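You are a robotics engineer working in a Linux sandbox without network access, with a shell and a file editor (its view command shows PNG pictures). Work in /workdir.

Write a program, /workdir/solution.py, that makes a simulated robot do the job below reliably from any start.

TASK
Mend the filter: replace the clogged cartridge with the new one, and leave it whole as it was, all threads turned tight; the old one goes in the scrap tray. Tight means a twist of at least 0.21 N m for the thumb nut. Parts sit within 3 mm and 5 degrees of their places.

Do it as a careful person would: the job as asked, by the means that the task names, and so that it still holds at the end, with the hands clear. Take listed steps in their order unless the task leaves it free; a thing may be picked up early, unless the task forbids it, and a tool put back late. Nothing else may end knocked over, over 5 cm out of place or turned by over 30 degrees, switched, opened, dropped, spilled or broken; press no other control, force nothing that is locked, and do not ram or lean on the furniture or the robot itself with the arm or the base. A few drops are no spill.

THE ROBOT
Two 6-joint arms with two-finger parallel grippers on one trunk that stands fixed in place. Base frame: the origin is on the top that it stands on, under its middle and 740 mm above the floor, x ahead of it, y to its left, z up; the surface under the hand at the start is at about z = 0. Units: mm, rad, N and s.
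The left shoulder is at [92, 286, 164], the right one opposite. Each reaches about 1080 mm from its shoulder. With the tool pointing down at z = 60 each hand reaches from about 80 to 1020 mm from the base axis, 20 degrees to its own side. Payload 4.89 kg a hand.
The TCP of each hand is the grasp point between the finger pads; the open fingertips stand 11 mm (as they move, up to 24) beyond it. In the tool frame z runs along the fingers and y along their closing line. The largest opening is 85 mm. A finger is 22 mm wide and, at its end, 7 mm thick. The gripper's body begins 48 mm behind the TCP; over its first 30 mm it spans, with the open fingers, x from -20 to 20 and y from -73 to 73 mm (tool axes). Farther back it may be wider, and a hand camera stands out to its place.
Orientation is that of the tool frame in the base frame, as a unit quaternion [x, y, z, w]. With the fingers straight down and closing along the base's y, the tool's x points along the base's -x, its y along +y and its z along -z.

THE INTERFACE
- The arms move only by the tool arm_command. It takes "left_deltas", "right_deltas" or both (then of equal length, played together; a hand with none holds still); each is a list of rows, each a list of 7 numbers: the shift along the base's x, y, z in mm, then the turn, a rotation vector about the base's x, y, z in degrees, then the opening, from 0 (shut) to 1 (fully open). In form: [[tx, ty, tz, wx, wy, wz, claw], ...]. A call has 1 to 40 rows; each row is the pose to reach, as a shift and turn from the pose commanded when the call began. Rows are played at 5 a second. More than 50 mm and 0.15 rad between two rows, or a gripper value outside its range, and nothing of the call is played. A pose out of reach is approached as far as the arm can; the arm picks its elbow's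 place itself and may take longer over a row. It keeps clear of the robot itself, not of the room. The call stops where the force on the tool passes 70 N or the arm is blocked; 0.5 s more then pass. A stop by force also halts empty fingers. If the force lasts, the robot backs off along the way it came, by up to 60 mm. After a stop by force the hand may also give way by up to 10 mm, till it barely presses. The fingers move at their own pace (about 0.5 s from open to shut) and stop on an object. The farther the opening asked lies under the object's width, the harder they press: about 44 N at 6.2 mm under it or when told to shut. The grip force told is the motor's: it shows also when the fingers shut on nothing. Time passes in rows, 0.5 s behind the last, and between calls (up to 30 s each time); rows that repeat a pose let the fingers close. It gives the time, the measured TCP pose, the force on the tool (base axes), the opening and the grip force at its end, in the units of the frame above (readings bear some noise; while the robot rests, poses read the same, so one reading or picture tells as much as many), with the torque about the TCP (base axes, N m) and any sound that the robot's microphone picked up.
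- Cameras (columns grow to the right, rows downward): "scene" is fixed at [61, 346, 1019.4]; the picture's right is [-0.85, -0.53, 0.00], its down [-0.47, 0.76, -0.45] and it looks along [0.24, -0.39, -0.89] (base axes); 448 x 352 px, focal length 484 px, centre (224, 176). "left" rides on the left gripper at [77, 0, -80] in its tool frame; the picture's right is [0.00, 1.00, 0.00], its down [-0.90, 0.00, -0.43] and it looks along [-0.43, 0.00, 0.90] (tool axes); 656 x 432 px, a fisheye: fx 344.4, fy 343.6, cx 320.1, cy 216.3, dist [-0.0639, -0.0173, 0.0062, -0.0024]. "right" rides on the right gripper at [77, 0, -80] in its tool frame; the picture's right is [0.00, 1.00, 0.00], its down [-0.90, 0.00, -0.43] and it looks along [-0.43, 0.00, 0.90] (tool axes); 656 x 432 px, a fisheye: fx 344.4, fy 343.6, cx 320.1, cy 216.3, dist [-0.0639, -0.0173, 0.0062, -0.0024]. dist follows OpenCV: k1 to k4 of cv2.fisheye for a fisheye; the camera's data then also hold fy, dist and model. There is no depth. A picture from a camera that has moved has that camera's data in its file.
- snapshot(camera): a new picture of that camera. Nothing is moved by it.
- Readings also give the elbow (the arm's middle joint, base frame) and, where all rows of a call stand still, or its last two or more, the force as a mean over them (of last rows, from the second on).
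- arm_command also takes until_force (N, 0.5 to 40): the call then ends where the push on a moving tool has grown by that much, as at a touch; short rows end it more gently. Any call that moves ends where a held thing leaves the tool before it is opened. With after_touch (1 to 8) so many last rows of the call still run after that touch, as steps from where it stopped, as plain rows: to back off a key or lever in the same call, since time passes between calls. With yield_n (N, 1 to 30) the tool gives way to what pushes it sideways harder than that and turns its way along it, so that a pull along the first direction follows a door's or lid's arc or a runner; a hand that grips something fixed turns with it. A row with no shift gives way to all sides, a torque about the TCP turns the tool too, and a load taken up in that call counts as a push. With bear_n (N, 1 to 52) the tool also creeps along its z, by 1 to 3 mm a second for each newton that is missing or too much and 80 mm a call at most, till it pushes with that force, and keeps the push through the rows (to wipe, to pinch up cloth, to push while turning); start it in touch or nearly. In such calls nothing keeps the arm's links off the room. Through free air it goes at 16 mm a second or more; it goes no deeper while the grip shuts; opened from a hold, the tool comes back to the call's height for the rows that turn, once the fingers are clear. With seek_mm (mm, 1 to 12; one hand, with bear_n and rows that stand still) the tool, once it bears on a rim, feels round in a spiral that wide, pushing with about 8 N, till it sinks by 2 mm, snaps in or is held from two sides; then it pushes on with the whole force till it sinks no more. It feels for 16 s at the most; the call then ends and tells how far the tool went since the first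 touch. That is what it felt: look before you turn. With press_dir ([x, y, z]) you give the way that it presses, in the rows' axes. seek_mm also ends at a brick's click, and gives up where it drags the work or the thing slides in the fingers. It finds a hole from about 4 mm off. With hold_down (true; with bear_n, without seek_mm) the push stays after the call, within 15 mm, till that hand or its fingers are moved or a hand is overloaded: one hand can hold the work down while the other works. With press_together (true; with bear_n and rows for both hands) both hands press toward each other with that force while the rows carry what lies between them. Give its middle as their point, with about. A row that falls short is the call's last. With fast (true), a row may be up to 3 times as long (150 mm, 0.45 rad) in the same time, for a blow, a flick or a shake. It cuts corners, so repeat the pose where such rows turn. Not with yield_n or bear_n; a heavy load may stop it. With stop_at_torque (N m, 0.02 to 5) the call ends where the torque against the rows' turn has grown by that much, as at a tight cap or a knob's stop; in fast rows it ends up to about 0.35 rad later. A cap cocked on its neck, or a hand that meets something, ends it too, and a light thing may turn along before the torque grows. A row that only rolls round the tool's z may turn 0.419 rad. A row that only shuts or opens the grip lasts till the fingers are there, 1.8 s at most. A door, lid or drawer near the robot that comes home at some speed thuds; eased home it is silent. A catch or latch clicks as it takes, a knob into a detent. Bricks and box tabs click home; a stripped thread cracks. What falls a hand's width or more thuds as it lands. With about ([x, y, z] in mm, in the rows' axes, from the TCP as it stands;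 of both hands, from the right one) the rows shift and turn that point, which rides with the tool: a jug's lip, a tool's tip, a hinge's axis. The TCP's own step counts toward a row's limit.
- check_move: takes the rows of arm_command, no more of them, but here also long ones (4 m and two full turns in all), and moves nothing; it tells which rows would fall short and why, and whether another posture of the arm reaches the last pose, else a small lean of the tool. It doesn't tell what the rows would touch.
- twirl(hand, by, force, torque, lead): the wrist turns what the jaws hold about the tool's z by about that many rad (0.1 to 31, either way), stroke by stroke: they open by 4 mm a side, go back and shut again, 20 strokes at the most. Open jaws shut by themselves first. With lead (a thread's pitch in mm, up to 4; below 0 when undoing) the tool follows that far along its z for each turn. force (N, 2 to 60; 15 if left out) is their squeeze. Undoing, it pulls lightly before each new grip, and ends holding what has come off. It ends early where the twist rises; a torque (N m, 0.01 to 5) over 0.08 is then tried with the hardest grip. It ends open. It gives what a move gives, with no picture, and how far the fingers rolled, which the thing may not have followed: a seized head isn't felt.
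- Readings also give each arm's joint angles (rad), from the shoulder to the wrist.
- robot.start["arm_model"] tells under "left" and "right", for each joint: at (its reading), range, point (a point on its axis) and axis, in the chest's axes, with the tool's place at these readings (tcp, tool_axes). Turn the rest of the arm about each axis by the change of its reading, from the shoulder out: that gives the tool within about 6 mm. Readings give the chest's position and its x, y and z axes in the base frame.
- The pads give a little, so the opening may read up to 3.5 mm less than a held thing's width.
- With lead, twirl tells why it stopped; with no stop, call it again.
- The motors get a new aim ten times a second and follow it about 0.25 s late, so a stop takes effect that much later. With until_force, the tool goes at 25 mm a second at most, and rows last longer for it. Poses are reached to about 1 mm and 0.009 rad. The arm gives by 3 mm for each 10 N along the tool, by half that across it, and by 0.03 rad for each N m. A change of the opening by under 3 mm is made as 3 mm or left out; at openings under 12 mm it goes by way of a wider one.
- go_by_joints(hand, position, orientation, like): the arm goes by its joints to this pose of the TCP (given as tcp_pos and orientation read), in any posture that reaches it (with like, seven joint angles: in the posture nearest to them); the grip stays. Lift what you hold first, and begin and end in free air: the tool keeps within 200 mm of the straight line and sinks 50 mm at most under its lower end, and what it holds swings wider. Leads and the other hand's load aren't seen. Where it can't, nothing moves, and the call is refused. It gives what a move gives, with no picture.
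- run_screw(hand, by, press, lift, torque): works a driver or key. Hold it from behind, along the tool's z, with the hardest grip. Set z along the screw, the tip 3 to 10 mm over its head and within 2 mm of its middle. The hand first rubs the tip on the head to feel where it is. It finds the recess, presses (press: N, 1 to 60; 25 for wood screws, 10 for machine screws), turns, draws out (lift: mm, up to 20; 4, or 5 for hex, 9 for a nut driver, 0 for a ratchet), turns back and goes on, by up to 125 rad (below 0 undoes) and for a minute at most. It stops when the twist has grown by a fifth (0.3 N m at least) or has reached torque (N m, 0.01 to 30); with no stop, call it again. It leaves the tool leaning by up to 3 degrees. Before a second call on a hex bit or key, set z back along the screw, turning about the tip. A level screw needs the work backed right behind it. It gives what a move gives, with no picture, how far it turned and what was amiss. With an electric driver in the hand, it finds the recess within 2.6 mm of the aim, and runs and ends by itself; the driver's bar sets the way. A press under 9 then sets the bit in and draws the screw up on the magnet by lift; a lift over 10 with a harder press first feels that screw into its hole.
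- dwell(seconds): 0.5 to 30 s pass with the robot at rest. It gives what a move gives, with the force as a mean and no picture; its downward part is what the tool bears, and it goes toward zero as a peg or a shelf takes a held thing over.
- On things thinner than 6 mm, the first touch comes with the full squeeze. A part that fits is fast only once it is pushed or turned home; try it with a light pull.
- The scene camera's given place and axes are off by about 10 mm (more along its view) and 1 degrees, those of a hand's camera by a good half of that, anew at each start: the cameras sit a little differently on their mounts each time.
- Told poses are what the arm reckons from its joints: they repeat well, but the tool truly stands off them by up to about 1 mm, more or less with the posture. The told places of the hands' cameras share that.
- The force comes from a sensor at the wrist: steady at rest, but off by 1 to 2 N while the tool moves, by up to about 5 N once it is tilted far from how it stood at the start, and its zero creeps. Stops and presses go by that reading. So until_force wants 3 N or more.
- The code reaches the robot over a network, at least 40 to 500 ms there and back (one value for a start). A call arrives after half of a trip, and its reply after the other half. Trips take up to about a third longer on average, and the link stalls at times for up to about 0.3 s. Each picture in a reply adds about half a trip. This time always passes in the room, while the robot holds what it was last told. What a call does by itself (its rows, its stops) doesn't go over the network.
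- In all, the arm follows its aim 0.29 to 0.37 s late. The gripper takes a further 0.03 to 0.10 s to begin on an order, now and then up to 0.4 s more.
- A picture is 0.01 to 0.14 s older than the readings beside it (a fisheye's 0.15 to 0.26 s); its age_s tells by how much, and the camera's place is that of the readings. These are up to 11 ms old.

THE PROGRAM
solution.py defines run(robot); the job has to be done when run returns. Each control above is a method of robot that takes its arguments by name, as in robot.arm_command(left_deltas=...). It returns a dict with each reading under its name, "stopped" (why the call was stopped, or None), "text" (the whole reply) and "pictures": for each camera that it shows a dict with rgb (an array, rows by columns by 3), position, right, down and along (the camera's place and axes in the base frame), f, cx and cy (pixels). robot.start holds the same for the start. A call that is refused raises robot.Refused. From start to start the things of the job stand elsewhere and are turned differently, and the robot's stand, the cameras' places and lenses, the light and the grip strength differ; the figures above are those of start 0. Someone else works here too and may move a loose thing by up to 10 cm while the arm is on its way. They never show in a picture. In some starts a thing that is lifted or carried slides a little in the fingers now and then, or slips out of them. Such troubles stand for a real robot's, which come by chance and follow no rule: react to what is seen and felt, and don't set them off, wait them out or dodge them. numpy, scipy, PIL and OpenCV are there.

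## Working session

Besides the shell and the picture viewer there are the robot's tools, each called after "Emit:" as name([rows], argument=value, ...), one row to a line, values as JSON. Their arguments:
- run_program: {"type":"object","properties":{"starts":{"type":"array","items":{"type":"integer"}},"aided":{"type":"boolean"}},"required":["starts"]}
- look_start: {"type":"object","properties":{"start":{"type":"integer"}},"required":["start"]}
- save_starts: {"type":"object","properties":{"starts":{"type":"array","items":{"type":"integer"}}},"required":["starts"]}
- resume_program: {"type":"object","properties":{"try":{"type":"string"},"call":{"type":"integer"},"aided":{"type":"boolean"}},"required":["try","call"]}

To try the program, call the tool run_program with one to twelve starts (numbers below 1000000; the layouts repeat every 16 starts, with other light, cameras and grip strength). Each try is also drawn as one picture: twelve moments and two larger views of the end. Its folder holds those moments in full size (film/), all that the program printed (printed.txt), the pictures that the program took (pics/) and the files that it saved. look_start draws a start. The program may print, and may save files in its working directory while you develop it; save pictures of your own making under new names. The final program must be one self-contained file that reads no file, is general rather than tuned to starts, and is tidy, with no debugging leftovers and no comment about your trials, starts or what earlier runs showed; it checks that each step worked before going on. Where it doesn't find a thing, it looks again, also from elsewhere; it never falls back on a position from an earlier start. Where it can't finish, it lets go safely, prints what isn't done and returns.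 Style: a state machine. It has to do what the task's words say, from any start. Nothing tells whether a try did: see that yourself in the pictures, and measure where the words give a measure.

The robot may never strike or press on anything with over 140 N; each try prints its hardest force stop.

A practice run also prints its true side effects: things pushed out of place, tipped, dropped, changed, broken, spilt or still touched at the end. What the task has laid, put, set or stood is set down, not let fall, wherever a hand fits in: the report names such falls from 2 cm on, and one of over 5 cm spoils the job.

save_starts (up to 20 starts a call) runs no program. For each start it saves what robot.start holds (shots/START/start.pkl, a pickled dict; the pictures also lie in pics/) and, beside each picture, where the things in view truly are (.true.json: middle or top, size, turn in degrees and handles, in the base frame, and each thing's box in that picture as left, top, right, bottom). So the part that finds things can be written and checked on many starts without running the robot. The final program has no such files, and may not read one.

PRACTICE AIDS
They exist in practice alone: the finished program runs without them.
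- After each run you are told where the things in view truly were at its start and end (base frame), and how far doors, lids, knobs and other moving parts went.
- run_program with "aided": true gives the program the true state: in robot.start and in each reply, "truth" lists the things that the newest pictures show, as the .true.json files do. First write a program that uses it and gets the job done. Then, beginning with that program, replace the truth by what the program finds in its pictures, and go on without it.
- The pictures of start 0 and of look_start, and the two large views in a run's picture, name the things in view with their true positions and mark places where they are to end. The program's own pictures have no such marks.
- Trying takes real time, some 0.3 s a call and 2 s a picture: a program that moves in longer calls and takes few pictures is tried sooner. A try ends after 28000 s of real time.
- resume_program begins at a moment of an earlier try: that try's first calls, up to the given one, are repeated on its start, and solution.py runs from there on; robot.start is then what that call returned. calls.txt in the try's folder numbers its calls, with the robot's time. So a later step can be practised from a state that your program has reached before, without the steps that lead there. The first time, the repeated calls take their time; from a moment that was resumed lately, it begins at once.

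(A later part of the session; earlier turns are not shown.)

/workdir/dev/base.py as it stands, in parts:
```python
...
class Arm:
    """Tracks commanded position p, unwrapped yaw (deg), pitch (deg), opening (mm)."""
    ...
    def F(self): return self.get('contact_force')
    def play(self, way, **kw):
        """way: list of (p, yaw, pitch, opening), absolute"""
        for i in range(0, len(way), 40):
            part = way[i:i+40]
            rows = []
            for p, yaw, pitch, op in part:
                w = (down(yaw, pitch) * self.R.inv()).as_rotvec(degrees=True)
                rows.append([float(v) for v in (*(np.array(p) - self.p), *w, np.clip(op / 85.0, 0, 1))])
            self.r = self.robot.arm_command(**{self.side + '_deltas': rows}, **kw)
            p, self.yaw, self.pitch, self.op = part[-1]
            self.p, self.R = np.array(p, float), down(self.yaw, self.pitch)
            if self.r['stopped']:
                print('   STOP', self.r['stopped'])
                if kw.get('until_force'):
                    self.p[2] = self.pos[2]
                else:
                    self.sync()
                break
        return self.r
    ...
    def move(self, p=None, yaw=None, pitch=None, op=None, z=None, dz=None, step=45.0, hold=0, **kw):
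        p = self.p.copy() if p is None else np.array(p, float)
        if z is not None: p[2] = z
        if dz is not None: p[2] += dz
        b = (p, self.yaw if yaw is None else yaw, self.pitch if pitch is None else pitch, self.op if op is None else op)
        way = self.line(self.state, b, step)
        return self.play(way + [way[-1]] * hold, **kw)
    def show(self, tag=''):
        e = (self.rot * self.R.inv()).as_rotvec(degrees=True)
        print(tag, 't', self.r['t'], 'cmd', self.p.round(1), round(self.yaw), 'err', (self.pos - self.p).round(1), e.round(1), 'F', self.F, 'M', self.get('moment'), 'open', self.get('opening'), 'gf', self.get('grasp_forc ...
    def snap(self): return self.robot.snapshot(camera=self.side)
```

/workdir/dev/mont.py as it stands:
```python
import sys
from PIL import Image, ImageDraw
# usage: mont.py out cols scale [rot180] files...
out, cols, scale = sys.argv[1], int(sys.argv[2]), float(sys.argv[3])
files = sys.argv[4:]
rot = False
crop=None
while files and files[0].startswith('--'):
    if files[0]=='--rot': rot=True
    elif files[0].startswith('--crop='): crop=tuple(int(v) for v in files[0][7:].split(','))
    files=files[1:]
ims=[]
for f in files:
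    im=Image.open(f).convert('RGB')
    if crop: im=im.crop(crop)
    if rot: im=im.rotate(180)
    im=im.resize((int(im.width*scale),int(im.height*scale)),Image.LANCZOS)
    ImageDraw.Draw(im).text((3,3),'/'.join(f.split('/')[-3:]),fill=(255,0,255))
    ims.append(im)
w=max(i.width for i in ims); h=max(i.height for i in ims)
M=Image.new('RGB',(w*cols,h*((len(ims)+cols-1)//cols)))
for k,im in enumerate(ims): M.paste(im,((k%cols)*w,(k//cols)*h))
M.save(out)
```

```bash
cd /workdir; D=$(ls -d runs/* | tail -1); cat $D/printed.txt; ls $D/pics; tail -3 $D/calls.txt;  python3 dev/mont.py pics/m.png 3 1 $(ls $D/pics/*left.png | tail -n 9)
```

```text
   STOP stopped in row 5 (left hand): the force on the tool changed by as much as was asked; the commanded pose now lies on the row's line, as far along as the tool got
touch t 77.7 cmd [400.  260.   26.2] 0 err [-0.5 -0.2  0. ] [ 0.1 -0.2  0.3] F [0.7 1.  1.3] M [-0.16  0.06  0.01] open 27.1 gf 42.7 stopped in row 5 (left hand): the force on the tool changed by as much as was asked; the commanded pose now lies on the row's line, as far along as the tool got
open t 79.5 cmd [400.  260.   26.2] 0 err [-0.5 -0.2  0. ] [ 0.1 -0.2  0.3] F [0.9 1.  0.8] M [-0.14  0.12  0.  ] open 40.5 gf 0.1 
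over t 83.5 cmd [310.  33. 260.] 0 err [-0.1 -0.2 -0.3] [ 0.3 -0.5  0.3] F [ 0.3  0.9 -0.1] M [-0.14  0.05 -0.01] open 40.5 gf 0.0 
down t 84.8 cmd [310.   33.  210.5] 0 err [ 0.1 -0.4  0. ] [ 0.1 -0.3  0.3] F [0.3 0.8 0.2] M [-0.12  0.02  0.01] open 40.5 gf 0.0 
stroke 0 t 92.6 cmd [310.   33.  213.9] 124 err [-0.2 -0.2 -2.2] [0.2 0.1 0.2] F [ 0.3  0.8 -5.6] M [-0.13 -0.06  0.  ] open 28.1 gf 42.3 
stroke 1 t 101.6 cmd [310.   33.  214.8] 124 err [-0.2 -0.2 -2.8] [ 0.1 -0.1  0.1] F [ 1.4  0.6 -8.3] M [-0.15  0.02  0.02] open 28.1 gf 42.7 
stroke 2 t 110.6 cmd [310.   33.  215.7] 124 err [ 0.  -0.3 -2.5] [ 0.3 -0.   0.1] F [ 0.1  1.1 -5.9] M [-0.21 -0.13  0.01] open 27.6 gf 42.5 
stroke 3 t 119.7 cmd [310.   33.  216.7] 124 err [ 0.  -0.2 -2.8] [ 0.3 -0.   0.2] F [ 1.2  1.  -8.4] M [-0.17 -0.01  0.  ] open 27.6 gf 42.8 
stroke 4 t 128.7 cmd [310.   33.  217.6] 124 err [ 0.  -0.2 -2.6] [0.2 0.  0.1] F [ 1.2  1.5 -5.1] M [-0.19 -0.03  0.01] open 27.6 gf 43.1 
stroke 5 t 137.7 cmd [310.   33.  218.5] 124 err [-0.1 -0.2 -2.6] [0.2 0.1 0.1] F [ 1.2  0.3 -9.2] M [-0.13  0.02 -0.02] open 27.6 gf 42.7 
stroke 6 t 146.7 cmd [310.   33.  219.4] 124 err [-0.2  0.  -0.1] [0.1 0.1 0.1] F [ 0.8  0.6 -0.8] M [-0.1   0.1  -0.01] open 27.6 gf 42.4 
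pull t 148.1 cmd [310.   33.  223.4] 124 err [-0.2  0.  -0.2] [0.1 0.1 0.1] F [ 0.5  0.3 -0.5] M [-0.06  0.06 -0.01] open 27.6 gf 42.8 
lift t 149.2 cmd [310.   33.  263.4] 124 err [-0.1 -0.5  0.2] [0.3 0.3 0.1] F [ 0.6  0.8 -0.9] M [-0.12  0.09 -0.01] open 27.6 gf 42.8 
   STOP stopped in row 5 (left hand): the force on the tool changed by as much as was asked; the commanded pose now lies on the row's line, as far along as the tool got
touch t 156.9 cmd [400. 330.  26.] 0 err [-0.4  0.2  0. ] [-0.2 -0.2  0.3] F [0.5 0.6 1. ] M [-0.07  0.06  0.01] open 27.6 gf 42.3 stopped in row 5 (left hand): the force on the tool changed by as much as was asked; the commanded pose now lies on the row's line, as far along as the tool got
open t 158.8 cmd [400. 330.  26.] 0 err [-0.4  0.2 -0.1] [-0.2 -0.2  0.3] F [0.4 0.9 0.2] M [-0.13  0.05  0.  ] open 39.6 gf 0.1 
at yoke t 166.2 cmd [310.  95. 198.] 90 err [ 0.   0.6 -0.1] [0.2 0.1 0.2] F [0.3 0.9 0.2] M [-0.14  0.03  0.02] open 44.9 gf 0.0 
grip yoke t 168.3 cmd [310.  95. 198.] 90 err [0.  0.7 0. ] [0.1 0.1 0.2] F [0.  1.1 0.5] M [-0.14 -0.01  0.  ] open 23.9 gf 43.6 
lift yoke t 171.1 cmd [310.  95. 228.] 90 err [-0.1  0.2 -0.6] [0.2 0.1 0.2] F [ 0.3  1.3 -1.3] M [-0.19  0.03  0.  ] open 23.9 gf 43.7 
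   STOP stopped in row 5 (left hand): the force on the tool changed by as much as was asked; the commanded pose now lies on the row's line, as far along as the tool got
touch t 178.0 cmd [355.  300.   25.3] 90 err [-0.3 -0.4  0. ] [0.2 0.1 0.2] F [0.3 0.7 1.7] M [-0.2   0.02  0.01] open 23.9 gf 43.4 stopped in row 5 (left hand): the force on the tool changed by as much as was asked; the commanded pose now lies on the row's line, as far along as the tool got
open t 180.3 cmd [355.  300.   25.3] 90 err [-0.5 -0.4 -0.1] [0.2 0.1 0.2] F [0.3 0.1 0.5] M [-0.02  0.04 -0.01] open 45.3 gf 0.1 
     {'name': 'new cartridge', 'centre': [206.0, 170.0, 40.0], 'size': [52.0, 52.0, 80.0], 'yaw': -67.0, 'tilt': 0, 'foot_top_z': [0.0, 80.0]}
     {'name': 'blue filter bell', 'centre': [310.0, 95.0, 98.0], 'size': [78.0, 78.0, 148.0], 'yaw': -90.0, 'tilt': 0, 'foot_top_z': [24.0, 172.0]}
     {'name': 'yellow yoke', 'centre': [355.0, 299.0, 6.0], 'size': [152.0, 24.0, 12.0], 'yaw': -90.0, 'tilt': 0, 'foot_top_z': [0.0, 12.0]}
     {'name': 'thumb nut', 'centre': [400.0, 260.0, 7.0], 'size': [28.0, 28.0, 13.0], 'yaw': -76.0, 'tilt': 0, 'foot_top_z': [0.0, 13.0]}
     {'name': 'thumb nut', 'centre': [401.0, 330.0, 7.0], 'size': [28.0, 28.0, 13.0], 'yaw': -67.0, 'tilt': 0, 'foot_top_z': [0.0, 13.0]}
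     {'name': 'scrap tray', 'top': [238.0, -102.0, 4.0], 'size': [120.0, 100.0], 'yaw': -79.0}
     {'name': 'scrap tray', 'centre': [238.0, -102.0, 15.0], 'size': [130.0, 110.0, 30.0], 'yaw': -79.0, 'tilt': 0, 'foot_top_z': [0.0, 30.0]}
     {'name': 'filter leaflet', 'centre': [621.0, 53.0, 133.0], 'size': [420.0, 193.0, 265.0], 'yaw': -90.0, 'tilt': 0, 'foot_top_z': [0.0, 265.0]}
     {'name': 'new cartridge', 'centre': [206.0, 170.0, 40.0], 'size': [52.0, 52.0, 80.0], 'yaw': -67.0, 'tilt': 0, 'foot_top_z': [0.0, 80.0]}
     {'name': 'blue filter bell', 'centre': [310.0, 95.0, 98.0], 'size': [78.0, 78.0, 148.0], 'yaw': -90.0, 'tilt': 0, 'foot_top_z': [24.0, 172.0]}
     {'name': 'yellow yoke', 'centre': [355.0, 299.0, 6.0], 'size': [152.0, 24.0, 12.0], 'yaw': -90.0, 'tilt': 0, 'foot_top_z': [0.0, 12.0]}
     {'name': 'thumb nut', 'centre': [400.0, 260.0, 7.0], 'size': [28.0, 28.0, 13.0], 'yaw': -76.0, 'tilt': 0, 'foot_top_z': [0.0, 13.0]}
     {'name': 'thumb nut', 'centre': [401.0, 330.0, 7.0], 'size': [28.0, 28.0, 13.0], 'yaw': -67.0, 'tilt': 0, 'foot_top_z': [0.0, 13.0]}
     {'name': 'scrap tray', 'top': [238.0, -102.0, 4.0], 'size': [120.0, 100.0], 'yaw': -79.0}
     {'name': 'scrap tray', 'centre': [238.0, -102.0, 15.0], 'size': [130.0, 110.0, 30.0], 'yaw': -79.0, 'tilt': 0, 'foot_top_z': [0.0, 30.0]}
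     {'name': 'filter leaflet', 'centre': [621.0, 53.0, 133.0], 'size': [420.0, 193.0, 265.0], 'yaw': -90.0, 'tilt': 0, 'foot_top_z': [0.0, 265.0]}
175.15001034736633
023_left.json
023_left.png
057_left.json
057_left.png
060_left.json
060_left.png
062_left.json
062_left.png
065_left.json
065_left.png
075_left.json
075_left.png
077_left.json
077_left.png
53 187.2 s arm_command
54 187.4 s snapshot
55 188.9 s arm_command
```

View /workdir/pics/m.png

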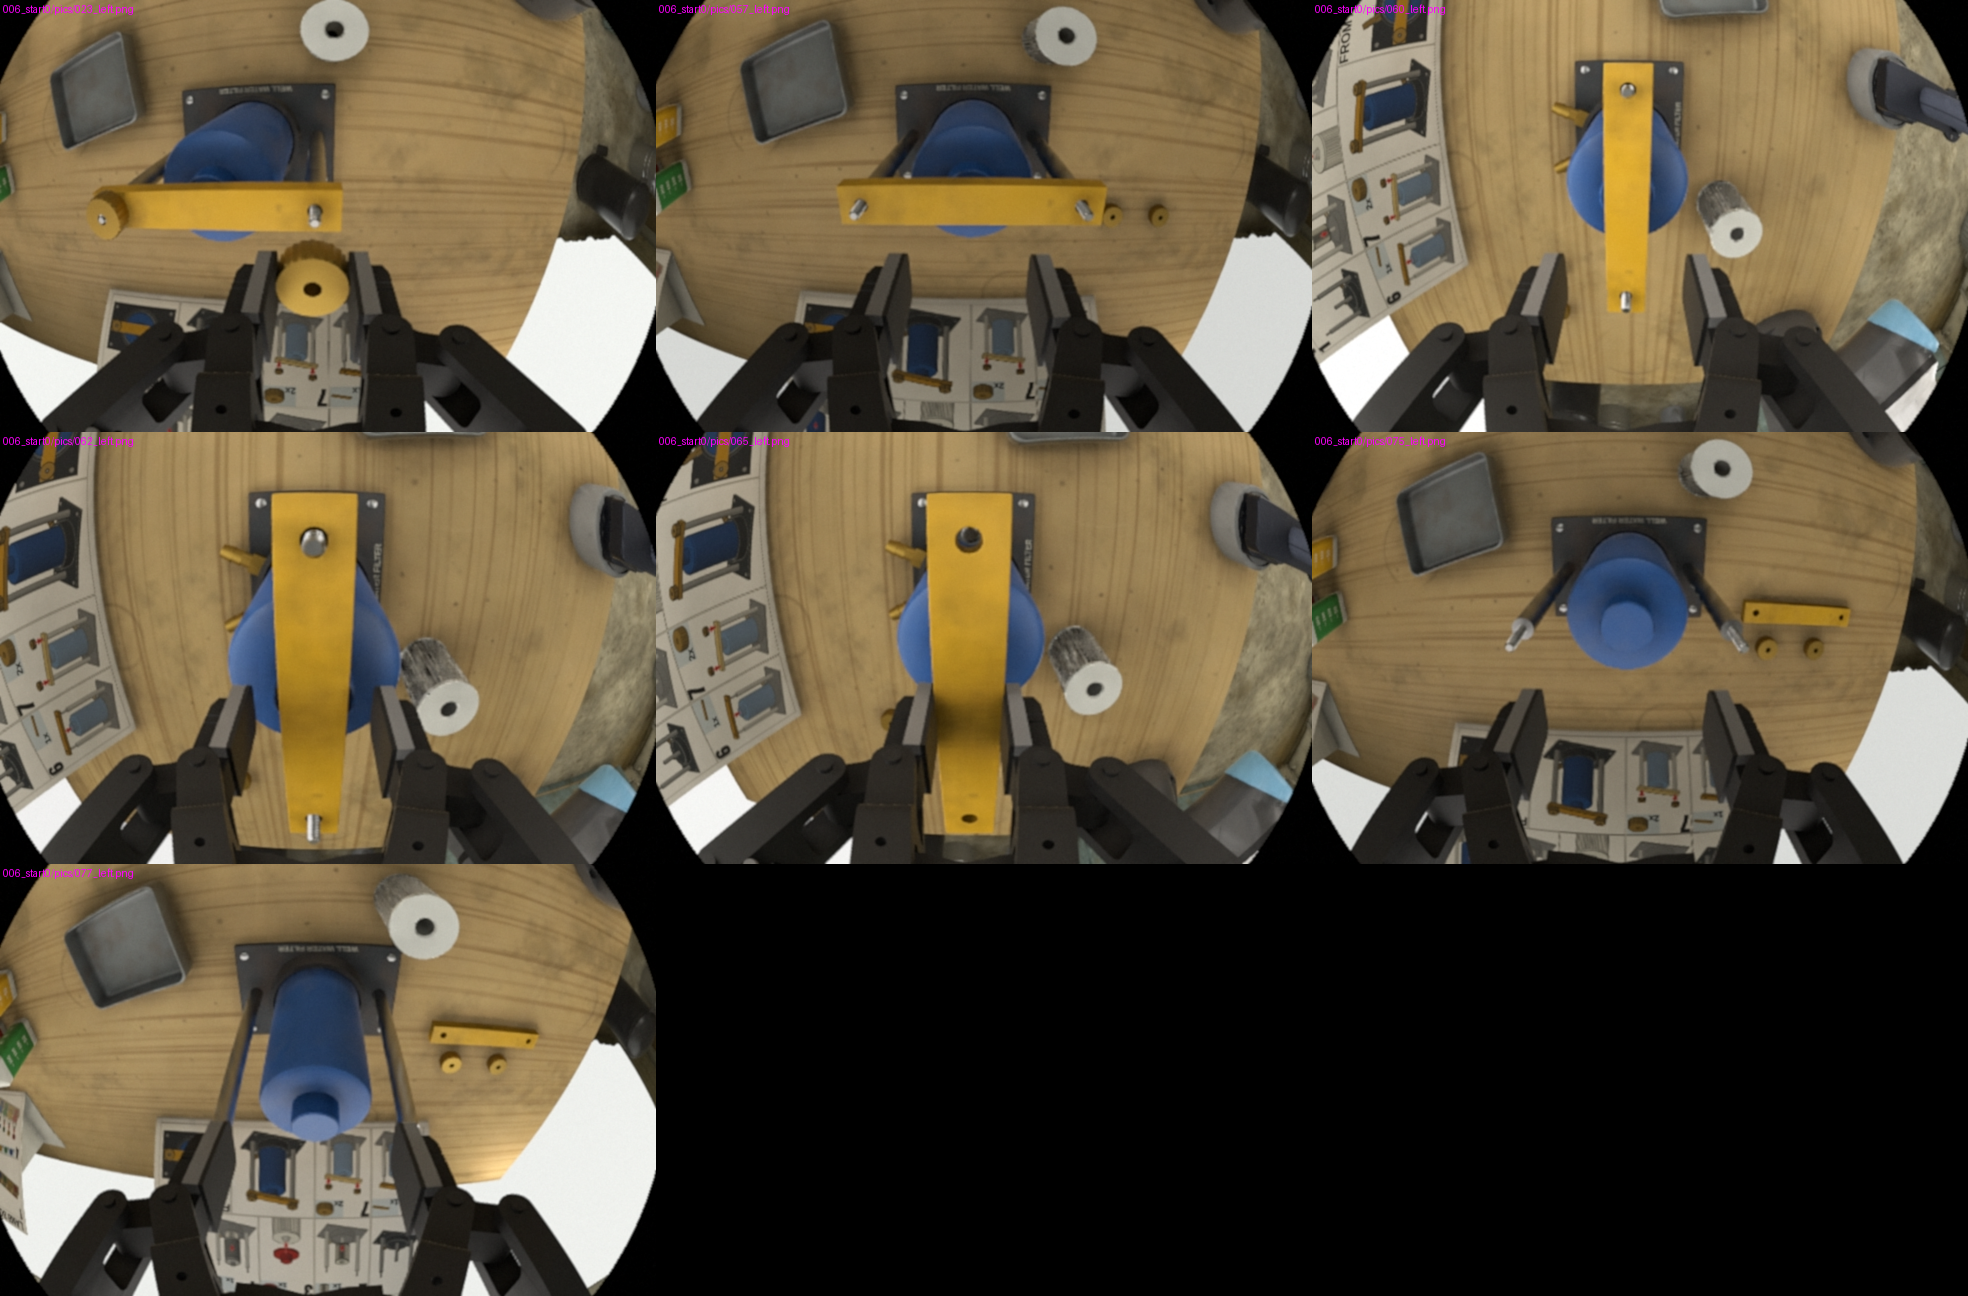

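```bash
cd /workdir; cat >> dev/base.py <<'EOF'
def put(L, xy, z, op, yaw=0, up=270):
    L.move([*xy, L.p[2]], yaw=yaw)
    L.move(z=z + 6)
    L.move(z=z - 6, step=2, until_force=4); L.show('touch')
    L.move(op=op, hold=3); L.show('open')
    L.move(z=up)
def tell(r):
    for t in r['truth']:
        if not any(k in t['name'] for k in ('bottle', 'leaflet', 'tray')): print('    ', *t.values())
EOF
sed -i "s/print('   STOP', self.r\['stopped'\])/pass/; s/brief(self.r))/brief(self.r)[:110])/" dev/base.py
cat > dev/e5.py <<'EOF'
def run(robot):
    L = Arm(robot, 'left'); R = Arm(robot, 'right')
    L.move([310, 95, 260], yaw=45, op=50)
    L.move(z=180); L.show('at bell'); L.snap()
    L.move(op=10, hold=3); L.show('grip bell')
    for k in range(4):
        L.move(dz=3, step=1.5, hold=2); L.show('lift')
    L.move(z=370, step=15); L.show('lifted'); tell(L.snap())
    put(L, (420, 420), 156, 50, yaw=45)
    L.move([310, 95, 270], yaw=0, op=60); tell(L.snap())
    L.move([230, 95, 230], pitch=20); tell(L.snap())
    L.move([310, 95, 270], pitch=0)
EOF
cat dev/base.py dev/e5.py > solution.py
```

```text
(no output)
```

Emit:
resume_program(try="runs/006_start0", call=55, aided=true)

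```text
start 0: the program ran to its end; ended at 220 s after 20 calls; force stops 0; side effects: none; picture: runs/007_start0/film.png
truly, at the start (base frame, mm): new cartridge middle [206.0, 170.0, 40.0], turned -67.0 degrees; blue filter bell middle [310.0, 95.0, 98.0], turned -90.0 degrees; yellow yoke middle [310.0, 95.0, 179.0], turned -90.0 degrees; thumb nut middle [310.0, 157.0, 191.0], turned -90.0 degrees; thumb nut middle [310.0, 33.0, 191.0], turned -90.0 degrees; scrap tray top [238.0, -102.0, 4.0], turned -79.0 degrees; filter leaflet middle [621.0, 53.0, 133.0], turned -90.0 degrees
truly, at the end (base frame, mm): new cartridge middle [206.0, 170.0, 40.0], turned -67.0 degrees; steel screen middle [310.0, 95.0, 86.0], turned -90.0 degrees; blue filter bell middle [420.0, 420.0, 74.0], turned -90.0 degrees; yellow yoke middle [355.0, 299.0, 6.0], turned -90.0 degrees; thumb nut middle [400.0, 260.0, 7.0], turned -76.0 degrees; thumb nut middle [401.0, 330.0, 7.0], turned -67.0 degrees; scrap tray top [238.0, -102.0, 4.0], turned -79.0 degrees; scrap tray middle [238.0, -102.0, 15.0], turned -79.0 degrees; filter leaflet middle [621.0, 53.0, 133.0], turned -90.0 degrees; green bottle middle [335.0, -370.0, 64.0], turned -87.0 degrees; red bottle middle [330.0, -460.0, 64.0], turned -84.0 degrees; yellow bottle middle [240.0, -370.0, 64.0], turned -99.0 degrees; blue bottle middle [235.0, -460.0, 64.0], turned -94.0 degrees
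0.14  0.02  0.  ] open 32.0 gf 44.2 
lift t 195.9 cmd [310.  95. 183.] 45 err [-0.2  0.4 -1. ] [-0.1  0.2 -0.1] F [ 1.1  1.2 -1.7] M [-0.18  0.15  0.  ] open 32.0 gf 43.9 
lift t 197.5 cmd [310.  95. 186.] 45 err [-0.2  0.2 -0.5] [-0.1  0.2 -0.1] F [ 0.7  1.  -1.9] M [-0.16  0.1  -0.01] open 32.0 gf 43.9 
lift t 199.1 cmd [310.  95. 189.] 45 err [ 0.   0.1 -0.1] [-0.1  0.2 -0.1] F [ 0.2  0.8 -1.4] M [-0.12  0.02  0.  ] open 32.0 gf 43.3 
lift t 200.8 cmd [310.  95. 192.] 45 err [-0.3  0.3 -0.4] [-0.1  0.2 -0.1] F [ 0.3  0.5 -1.4] M [-0.08  0.04  0.01] open 32.0 gf 43.7 
lifted t 204.0 cmd [310.  95. 370.] 45 err [ 0.  -0.2  0.1] [ 0.   0.3 -0.1] F [ 0.3  1.1 -1.8] M [-0.17  0.03  0.01] open 32.0 gf 43.8 
     new cartridge [206.0, 170.0, 40.0] [52.0, 52.0, 80.0] -67.0 0 [0.0, 80.0]
     steel screen [310.0, 95.0, 86.0] [62.0, 62.0, 123.0] -90.0 0 [24.0, 147.0]
     blue filter bell [310.0, 95.0, 288.0] [78.0, 78.0, 148.0] -90.0 0 [213.0, 362.0]
     yellow yoke [355.0, 299.0, 6.0] [152.0, 24.0, 12.0] -90.0 0 [0.0, 12.0]
     thumb nut [400.0, 260.0, 7.0] [28.0, 28.0, 13.0] -76.0 0 [0.0, 13.0]
     thumb nut [401.0, 330.0, 7.0] [28.0, 28.0, 13.0] -67.0 0 [0.0, 13.0]
touch t 210.3 cmd [420.  420.  156.6] 45 err [ 0.1 -0.1  0. ] [ 0.1  0.1 -0.1] F [0.1 1.2 0.4] M [-0.17  0.    0.  ] open 32.0 gf 43.9 stopped in row 6 (left hand): the force on the tool changed by as much as was asked; the commanded pose now li
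open t 212.1 cmd [420.  420.  156.6] 45 err [ 0.1 -0.1  0. ] [ 0.1  0.1 -0.1] F [0.5 0.8 0.2] M [-0.12  0.06  0.  ] open 49.9 gf 0.0 
     new cartridge [206.0, 170.0, 40.0] [52.0, 52.0, 80.0] -67.0 0 [0.0, 80.0]
     steel screen [310.0, 95.0, 86.0] [62.0, 62.0, 123.0] -90.0 0 [24.0, 147.0]
     blue filter bell [420.0, 420.0, 74.0] [78.0, 78.0, 148.0] -90.0 0 [0.0, 148.0]
     yellow yoke [355.0, 299.0, 6.0] [152.0, 24.0, 12.0] -90.0 0 [0.0, 12.0]
     thumb nut [400.0, 260.0, 7.0] [28.0, 28.0, 13.0] -76.0 0 [0.0, 13.0]
     thumb nut [401.0, 330.0, 7.0] [28.0, 28.0, 13.0] -67.0 0 [0.0, 13.0]
     new cartridge [206.0, 170.0, 40.0] [52.0, 52.0, 80.0] -67.0 0 [0.0, 80.0]
     steel screen [310.0, 95.0, 86.0] [62.0, 62.0, 123.0] -90.0 0 [24.0, 147.0]
     blue filter bell [420.0, 420.0, 74.0] [78.0, 78.0, 148.0] -90.0 0 [0.0, 148.0]
     yellow yoke [355.0, 299.0, 6.0] [152.0, 24.0, 12.0] -90.0 0 [0.0, 12.0]
     thumb nut [400.0, 260.0, 7.0] [28.0, 28.0, 13.0] -76.0 0 [0.0, 13.0]
     thumb nut [401.0, 330.0, 7.0] [28.0, 28.0, 13.0] -67.0 0 [0.0, 13.0]
```

```bash
cd /workdir; D=$(ls -d runs/* | tail -1); cat $D/printed.txt; tail -1 $D/calls.txt;  python3 dev/mont.py pics/m.png 2 1.4 $(ls $D/pics/*left.png | tail -n 4)
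```

```text
at bell t 192.2 cmd [310.  95. 180.] 45 err [-0.2  0.   0.3] [ 0.   0.3 -0.1] F [0.  1.4 0.8] M [-0.21 -0.01  0.02] open 49.9 gf 0.1 
grip bell t 194.3 cmd [310.  95. 180.] 45 err [-0.2  0.1  0.7] [-0.1  0.2 -0.1] F [-0.1  1.1  1.2] M [-0.14  0.02  0.  ] open 32.0 gf 44.2 
lift t 195.9 cmd [310.  95. 183.] 45 err [-0.2  0.4 -1. ] [-0.1  0.2 -0.1] F [ 1.1  1.2 -1.7] M [-0.18  0.15  0.  ] open 32.0 gf 43.9 
lift t 197.5 cmd [310.  95. 186.] 45 err [-0.2  0.2 -0.5] [-0.1  0.2 -0.1] F [ 0.7  1.  -1.9] M [-0.16  0.1  -0.01] open 32.0 gf 43.9 
lift t 199.1 cmd [310.  95. 189.] 45 err [ 0.   0.1 -0.1] [-0.1  0.2 -0.1] F [ 0.2  0.8 -1.4] M [-0.12  0.02  0.  ] open 32.0 gf 43.3 
lift t 200.8 cmd [310.  95. 192.] 45 err [-0.3  0.3 -0.4] [-0.1  0.2 -0.1] F [ 0.3  0.5 -1.4] M [-0.08  0.04  0.01] open 32.0 gf 43.7 
lifted t 204.0 cmd [310.  95. 370.] 45 err [ 0.  -0.2  0.1] [ 0.   0.3 -0.1] F [ 0.3  1.1 -1.8] M [-0.17  0.03  0.01] open 32.0 gf 43.8 
     new cartridge [206.0, 170.0, 40.0] [52.0, 52.0, 80.0] -67.0 0 [0.0, 80.0]
     steel screen [310.0, 95.0, 86.0] [62.0, 62.0, 123.0] -90.0 0 [24.0, 147.0]
     blue filter bell [310.0, 95.0, 288.0] [78.0, 78.0, 148.0] -90.0 0 [213.0, 362.0]
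     yellow yoke [355.0, 299.0, 6.0] [152.0, 24.0, 12.0] -90.0 0 [0.0, 12.0]
     thumb nut [400.0, 260.0, 7.0] [28.0, 28.0, 13.0] -76.0 0 [0.0, 13.0]
     thumb nut [401.0, 330.0, 7.0] [28.0, 28.0, 13.0] -67.0 0 [0.0, 13.0]
touch t 210.3 cmd [420.  420.  156.6] 45 err [ 0.1 -0.1  0. ] [ 0.1  0.1 -0.1] F [0.1 1.2 0.4] M [-0.17  0.    0.  ] open 32.0 gf 43.9 stopped in row 6 (left hand): the force on the tool changed by as much as was asked; the commanded pose now li
open t 212.1 cmd [420.  420.  156.6] 45 err [ 0.1 -0.1  0. ] [ 0.1  0.1 -0.1] F [0.5 0.8 0.2] M [-0.12  0.06  0.  ] open 49.9 gf 0.0 
     new cartridge [206.0, 170.0, 40.0] [52.0, 52.0, 80.0] -67.0 0 [0.0, 80.0]
     steel screen [310.0, 95.0, 86.0] [62.0, 62.0, 123.0] -90.0 0 [24.0, 147.0]
     blue filter bell [420.0, 420.0, 74.0] [78.0, 78.0, 148.0] -90.0 0 [0.0, 148.0]
     yellow yoke [355.0, 299.0, 6.0] [152.0, 24.0, 12.0] -90.0 0 [0.0, 12.0]
     thumb nut [400.0, 260.0, 7.0] [28.0, 28.0, 13.0] -76.0 0 [0.0, 13.0]
     thumb nut [401.0, 330.0, 7.0] [28.0, 28.0, 13.0] -67.0 0 [0.0, 13.0]
     new cartridge [206.0, 170.0, 40.0] [52.0, 52.0, 80.0] -67.0 0 [0.0, 80.0]
     steel screen [310.0, 95.0, 86.0] [62.0, 62.0, 123.0] -90.0 0 [24.0, 147.0]
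     blue filter bell [420.0, 420.0, 74.0] [78.0, 78.0, 148.0] -90.0 0 [0.0, 148.0]
     yellow yoke [355.0, 299.0, 6.0] [152.0, 24.0, 12.0] -90.0 0 [0.0, 12.0]
     thumb nut [400.0, 260.0, 7.0] [28.0, 28.0, 13.0] -76.0 0 [0.0, 13.0]
     thumb nut [401.0, 330.0, 7.0] [28.0, 28.0, 13.0] -67.0 0 [0.0, 13.0]
75 219.4 s arm_command
```

View /workdir/pics/m.png

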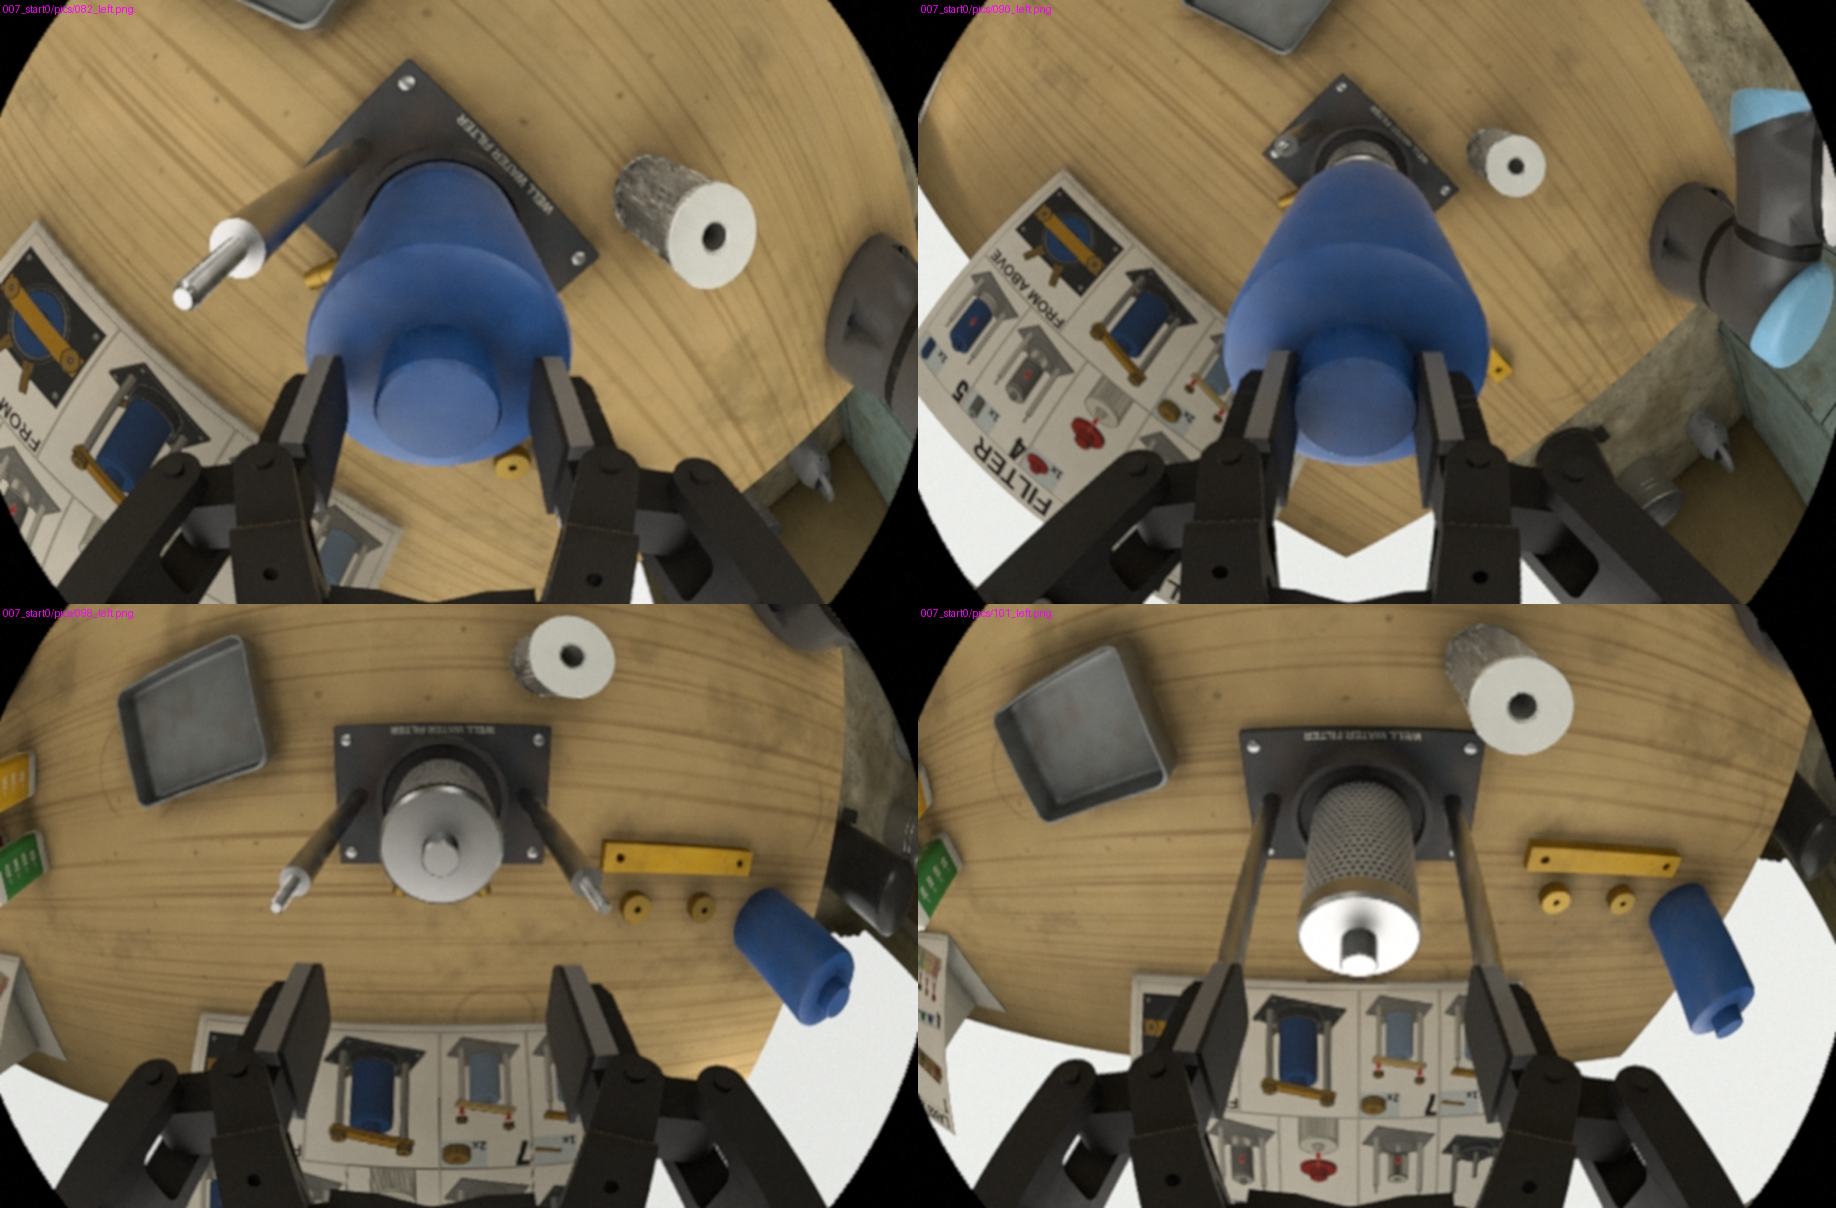

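```bash
cd /workdir; cat > dev/e6.py <<'EOF'
def run(robot):
    L = Arm(robot, 'left'); R = Arm(robot, 'right')
    L.move([310, 95, 260], yaw=45, op=36)
    L.move(z=159.5); L.show('at screen'); L.snap()
    L.move(op=5, hold=3); L.show('grip')
    for k in range(3):
        L.move(dz=3, step=1.5, hold=2); L.show('lift')
    L.move(z=345, step=15); L.show('lifted'); tell(L.snap())
    put(L, (260, 400), 135, 36, yaw=45)
    L.move([310, 95, 250], yaw=0, op=60); r = L.snap(); tell(r)
    L.move([230, 95, 230], pitch=20); L.snap()
    L.move([310, 95, 260], pitch=0)
    cap = [t for t in r['truth'] if 'cap' in t['name'] or 'red' in t['name'] and 'bottle' not in t['name']][0]
    top = cap['foot_top_z'][1]
    L.move(yaw=45, op=36)
    L.move(z=top + 24.5 - 9, until_force=6); L.show('at cap'); L.snap()
    L.move(op=5, hold=3); L.show('grip')
    for k in range(3):
        L.move(dz=2, step=1, hold=2); L.show('lift')
        if L.F[2] < -12: return
    L.move(z=260, step=15); L.show('lifted'); tell(L.snap())
    put(L, (420, 170), 24.5 - 9 + cap['size'][2], 36, yaw=0)
    L.move([310, 95, 250], yaw=0, op=70); r = L.snap(); tell(r)
    L.move(yaw=45)
    L.move(z=112, until_force=6); L.show('at cart'); L.snap()
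    L.move(op=45, hold=3); L.show('grip')
    for k in range(3):
        L.move(dz=3, step=1.5, hold=2); L.show('lift')
        if L.F[2] < -25: return
    L.move(z=300, step=15); L.show('lifted'); tell(L.snap())
    put(L, (238, -102), 112 - 24 + 4, 70, yaw=0)
    L.move([310, 95, 250], yaw=0, op=70); r = L.snap(); tell(r)
    L.move([230, 95, 230], pitch=20); L.snap()
    L.move([310, 95, 260], pitch=0)
EOF
cat dev/base.py dev/e6.py > solution.py
```

```text
(no output)
```

Emit:
resume_program(try="runs/007_start0", call=75, aided=true)

```text
start 0: the program ran to its end; ended at 309 s after 54 calls; force stops 0; side effects: none; picture: runs/008_start0/film.png
truly, at the start (base frame, mm): new cartridge middle [206.0, 170.0, 40.0], turned -67.0 degrees; blue filter bell middle [310.0, 95.0, 98.0], turned -90.0 degrees; yellow yoke middle [310.0, 95.0, 179.0], turned -90.0 degrees; thumb nut middle [310.0, 157.0, 191.0], turned -90.0 degrees; thumb nut middle [310.0, 33.0, 191.0], turned -90.0 degrees; scrap tray top [238.0, -102.0, 4.0], turned -79.0 degrees; filter leaflet middle [621.0, 53.0, 133.0], turned -90.0 degrees
truly, at the end (base frame, mm): new cartridge middle [206.0, 170.0, 40.0], turned -67.0 degrees; red end cap middle [238.0, -101.0, 95.0], turned -134.0 degrees; steel screen middle [260.0, 399.0, 62.0], turned -90.0 degrees; blue filter bell middle [420.0, 420.0, 74.0], turned -90.0 degrees; yellow yoke middle [355.0, 299.0, 6.0], turned -90.0 degrees; thumb nut middle [400.0, 260.0, 7.0], turned -76.0 degrees; thumb nut middle [401.0, 330.0, 7.0], turned -67.0 degrees; clogged cartridge middle [238.0, -102.0, 44.0], turned -134.0 degrees; scrap tray top [238.0, -102.0, 4.0], turned -79.0 degrees; scrap tray middle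 [238.0, -102.0, 15.0], turned -79.0 degrees; filter leaflet middle [621.0, 53.0, 133.0], turned -90.0 degrees; green bottle middle [335.0, -370.0, 64.0], turned -87.0 degrees; red bottle middle [330.0, -460.0, 64.0], turned -84.0 degrees; yellow bottle middle [240.0, -370.0, 64.0], turned -99.0 degrees; blue bottle middle [235.0, -460.0, 64.0], turned -94.0 degrees
, 64.0] [52.0, 52.0, 80.0] -90.0 0 [24.0, 104.0]
at cart t 283.9 cmd [310.  95. 112.] 45 err [0.5 0.  8.5] [ 0.3 -0.1  0.2] F [0.4 0.9 0.8] M [-0.14  0.05  0.  ] open 70.4 gf 0.1 
grip t 286.0 cmd [310.  95. 112.] 45 err [0.5 0.1 8.8] [ 0.3 -0.1  0.2] F [0.8 1.  0.1] M [-0.14  0.11  0.  ] open 50.4 gf 26.5 
lift t 287.6 cmd [310.  95. 115.] 45 err [ 0.8 -0.5  8. ] [ 0.3 -0.1  0.2] F [ 1.1  0.9 -0.8] M [-0.13  0.16  0.  ] open 50.4 gf 25.9 
lift t 289.2 cmd [310.  95. 118.] 45 err [ 0.7 -0.4  8.2] [ 0.3 -0.1  0.2] F [ 0.5  1.  -0.2] M [-0.15  0.07  0.  ] open 50.4 gf 25.9 
lift t 290.8 cmd [310.  95. 121.] 45 err [ 0.8 -0.3  8.6] [ 0.3 -0.1  0.2] F [ 0.1  1.1 -1.1] M [-0.17  0.    0.  ] open 50.4 gf 26.8 
lifted t 294.1 cmd [310.  95. 300.] 45 err [-0.1 -0.4  8.1] [ 0.4 -0.1  0.2] F [ 0.5  1.5 -0.1] M [-0.22  0.06  0.  ] open 50.4 gf 26.0 
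     new cartridge [206.0, 170.0, 40.0] [52.0, 52.0, 80.0] -67.0 0 [0.0, 80.0]
     red end cap [310.0, 94.0, 302.0] [48.0, 48.0, 21.0] -89.0 0 [292.0, 313.0]
     steel screen [260.0, 399.0, 62.0] [62.0, 62.0, 123.0] -90.0 0 [0.0, 123.0]
     blue filter bell [420.0, 420.0, 74.0] [78.0, 78.0, 148.0] -90.0 0 [0.0, 148.0]
     yellow yoke [355.0, 299.0, 6.0] [152.0, 24.0, 12.0] -90.0 0 [0.0, 12.0]
     thumb nut [400.0, 260.0, 7.0] [28.0, 28.0, 13.0] -76.0 0 [0.0, 13.0]
     thumb nut [401.0, 330.0, 7.0] [28.0, 28.0, 13.0] -67.0 0 [0.0, 13.0]
     clogged cartridge [310.0, 94.0, 252.0] [52.0, 52.0, 80.0] -89.0 0 [212.0, 292.0]
touch t 299.9 cmd [ 238.  -102.   101.2] 0 err [0.2 0.  0. ] [ 0.1 -0.5  0.2] F [0.  1.3 1.2] M [-0.18 -0.01  0.  ] open 50.4 gf 26.3 stopped in row 5 (left hand): the force on the tool changed by as much as was asked; the commanded pose now li
open t 301.7 cmd [ 238.  -102.   101.2] 0 err [0.2 0.  0. ] [ 0.1 -0.5  0.2] F [-0.3  1.2  1. ] M [-0.19 -0.05  0.01] open 70.8 gf 0.1 
     new cartridge [206.0, 170.0, 40.0] [52.0, 52.0, 80.0] -67.0 0 [0.0, 80.0]
     red end cap [238.0, -101.0, 95.0] [48.0, 48.0, 21.0] -134.0 0 [84.0, 105.0]
     steel screen [260.0, 399.0, 62.0] [62.0, 62.0, 123.0] -90.0 0 [0.0, 123.0]
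     blue filter bell [420.0, 420.0, 74.0] [78.0, 78.0, 148.0] -90.0 0 [0.0, 148.0]
     yellow yoke [355.0, 299.0, 6.0] [152.0, 24.0, 12.0] -90.0 0 [0.0, 12.0]
     thumb nut [400.0, 260.0, 7.0] [28.0, 28.0, 13.0] -76.0 0 [0.0, 13.0]
     thumb nut [401.0, 330.0, 7.0] [28.0, 28.0, 13.0] -67.0 0 [0.0, 13.0]
     clogged cartridge [238.0, -102.0, 44.0] [52.0, 52.0, 80.0] -134.0 0 [4.0, 84.0]
```

```bash
cd /workdir; D=$(ls -d runs/* | tail -1); grep -v -E "thumb|yoke|bell|new cart" $D/printed.txt; tail -1 $D/calls.txt;  python3 dev/mont.py pics/m.png 3 1 $(ls $D/pics/*left.png | tail -n 12)
```

```text
at screen t 222.9 cmd [310.   95.  159.5] 45 err [ 0.5 -0.1  0.1] [0.4 0.  0. ] F [-0.3  1.5  1.9] M [-0.22 -0.03  0.01] open 36.1 gf 0.1 
grip t 225.0 cmd [310.   95.  159.5] 45 err [ 0.5 -0.1  0.3] [ 0.4 -0.1  0. ] F [-0.3  1.7  1.6] M [-0.22 -0.02  0.01] open 17.9 gf 44.2 
lift t 226.6 cmd [310.   95.  162.5] 45 err [0.4 0.  0. ] [ 0.4 -0.1  0. ] F [ 0.4  1.4 -0.4] M [-0.22  0.05  0.  ] open 17.9 gf 43.6 
lift t 228.2 cmd [310.   95.  165.5] 45 err [ 1.  -0.8 -0.3] [ 0.4 -0.1  0. ] F [ 0.5  1.6 -0.7] M [-0.25  0.08 -0.01] open 17.9 gf 43.6 
lift t 229.8 cmd [310.   95.  168.5] 45 err [0.4 0.  0. ] [ 0.4 -0.1  0. ] F [ 0.5  1.3 -0.6] M [-0.19  0.06 -0.01] open 17.9 gf 44.0 
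lifted t 233.1 cmd [310.  95. 345.] 45 err [ 0.3 -0.5  0.1] [ 0.4 -0.1  0. ] F [-0.2  0.6 -0.5] M [-0.11 -0.04 -0.01] open 17.9 gf 43.4 
     red end cap [310.0, 95.0, 115.0] [48.0, 48.0, 21.0] -90.0 0 [104.0, 125.0]
     steel screen [310.0, 94.0, 271.0] [62.0, 62.0, 123.0] -90.0 0 [209.0, 332.0]
     clogged cartridge [310.0, 95.0, 64.0] [52.0, 52.0, 80.0] -90.0 0 [24.0, 104.0]
touch t 239.0 cmd [260. 400. 129.] 45 err [ 0.2 -0.5  8.4] [ 0.4 -0.1  0. ] F [-0.3  1.  -1.4] M [-0.17 -0.04  0.  ] open 17.9 gf 44.0 left hand out of reach, approached as far as the arm can: row 4 (row 4: the arm would meet the robot's body; s
open t 240.8 cmd [260. 400. 129.] 45 err [ 0.2 -0.5  8.4] [ 0.4 -0.1  0. ] F [0.3 0.9 0.6] M [-0.14  0.03  0.  ] open 35.6 gf 0.1 
     red end cap [310.0, 95.0, 115.0] [48.0, 48.0, 21.0] -90.0 0 [104.0, 125.0]
     steel screen [260.0, 399.0, 62.0] [62.0, 62.0, 123.0] -90.0 0 [0.0, 123.0]
     clogged cartridge [310.0, 95.0, 64.0] [52.0, 52.0, 80.0] -90.0 0 [24.0, 104.0]
at cap t 255.2 cmd [310.   95.  140.5] 45 err [ 0.6 -0.8  8.7] [ 0.2 -0.2  0.2] F [1.1 1.  0.7] M [-0.15  0.16  0.01] open 35.6 gf 0.0 
grip t 257.3 cmd [310.   95.  140.5] 45 err [ 0.5 -0.8  9.2] [ 0.2 -0.2  0.2] F [0.5 1.3 2.6] M [-0.19  0.11 -0.01] open 5.3 gf 0.1 
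lift t 258.9 cmd [310.   95.  142.5] 45 err [ 0.5 -0.6  8.8] [ 0.2 -0.2  0.2] F [0.7 1.7 0.3] M [-0.24  0.1   0.  ] open 5.5 gf 0.0 
lift t 260.5 cmd [310.   95.  144.5] 45 err [ 0.2 -0.6  8.7] [ 0.2 -0.2  0.2] F [0.3 1.8 0.7] M [-0.28  0.04 -0.01] open 5.5 gf 0.1 
lift t 262.2 cmd [310.   95.  146.5] 45 err [ 0.4 -0.5  8.7] [ 0.2 -0.2  0.2] F [ 0.   1.7 -0.2] M [-0.25  0.    0.  ] open 5.5 gf 0.1 
lifted t 264.6 cmd [310.  95. 260.] 45 err [-0.2 -0.4  9.2] [ 0.1 -0.2  0.2] F [ 1.   0.4 -0.1] M [-0.06  0.14 -0.01] open 5.5 gf 0.0 
     red end cap [309.0, 96.0, 115.0] [48.0, 48.0, 21.0] -90.0 0 [104.0, 125.0]
     steel screen [260.0, 399.0, 62.0] [62.0, 62.0, 123.0] -90.0 0 [0.0, 123.0]
     clogged cartridge [309.0, 96.0, 64.0] [52.0, 52.0, 80.0] -90.0 0 [24.0, 104.0]
touch t 270.7 cmd [420.  170.   30.5] 0 err [ 0.7 -0.7  8.5] [ 0.2 -0.2  0.2] F [0.1 0.5 0.5] M [-0.09  0.01  0.  ] open 5.5 gf 0.1 
open t 272.6 cmd [420.  170.   30.5] 0 err [ 0.7 -0.7  8.5] [ 0.2 -0.2  0.2] F [-0.3  0.8  0.9] M [-0.12 -0.04  0.01] open 36.3 gf 0.1 
     red end cap [309.0, 96.0, 115.0] [48.0, 48.0, 21.0] -90.0 0 [104.0, 125.0]
     steel screen [260.0, 399.0, 62.0] [62.0, 62.0, 123.0] -90.0 0 [0.0, 123.0]
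     clogged cartridge [309.0, 96.0, 64.0] [52.0, 52.0, 80.0] -90.0 0 [24.0, 104.0]
at cart t 283.9 cmd [310.  95. 112.] 45 err [0.5 0.  8.5] [ 0.3 -0.1  0.2] F [0.4 0.9 0.8] M [-0.14  0.05  0.  ] open 70.4 gf 0.1 
grip t 286.0 cmd [310.  95. 112.] 45 err [0.5 0.1 8.8] [ 0.3 -0.1  0.2] F [0.8 1.  0.1] M [-0.14  0.11  0.  ] open 50.4 gf 26.5 
lift t 287.6 cmd [310.  95. 115.] 45 err [ 0.8 -0.5  8. ] [ 0.3 -0.1  0.2] F [ 1.1  0.9 -0.8] M [-0.13  0.16  0.  ] open 50.4 gf 25.9 
lift t 289.2 cmd [310.  95. 118.] 45 err [ 0.7 -0.4  8.2] [ 0.3 -0.1  0.2] F [ 0.5  1.  -0.2] M [-0.15  0.07  0.  ] open 50.4 gf 25.9 
lift t 290.8 cmd [310.  95. 121.] 45 err [ 0.8 -0.3  8.6] [ 0.3 -0.1  0.2] F [ 0.1  1.1 -1.1] M [-0.17  0.    0.  ] open 50.4 gf 26.8 
lifted t 294.1 cmd [310.  95. 300.] 45 err [-0.1 -0.4  8.1] [ 0.4 -0.1  0.2] F [ 0.5  1.5 -0.1] M [-0.22  0.06  0.  ] open 50.4 gf 26.0 
     red end cap [310.0, 94.0, 302.0] [48.0, 48.0, 21.0] -89.0 0 [292.0, 313.0]
     steel screen [260.0, 399.0, 62.0] [62.0, 62.0, 123.0] -90.0 0 [0.0, 123.0]
     clogged cartridge [310.0, 94.0, 252.0] [52.0, 52.0, 80.0] -89.0 0 [212.0, 292.0]
touch t 299.9 cmd [ 238.  -102.   101.2] 0 err [0.2 0.  0. ] [ 0.1 -0.5  0.2] F [0.  1.3 1.2] M [-0.18 -0.01  0.  ] open 50.4 gf 26.3 stopped in row 5 (left hand): the force on the tool changed by as much as was asked; the commanded pose now li
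open t 301.7 cmd [ 238.  -102.   101.2] 0 err [0.2 0.  0. ] [ 0.1 -0.5  0.2] F [-0.3  1.2  1. ] M [-0.19 -0.05  0.01] open 70.8 gf 0.1 
     red end cap [238.0, -101.0, 95.0] [48.0, 48.0, 21.0] -134.0 0 [84.0, 105.0]
     steel screen [260.0, 399.0, 62.0] [62.0, 62.0, 123.0] -90.0 0 [0.0, 123.0]
     clogged cartridge [238.0, -102.0, 44.0] [52.0, 52.0, 80.0] -134.0 0 [4.0, 84.0]
129 308.8 s arm_command
```

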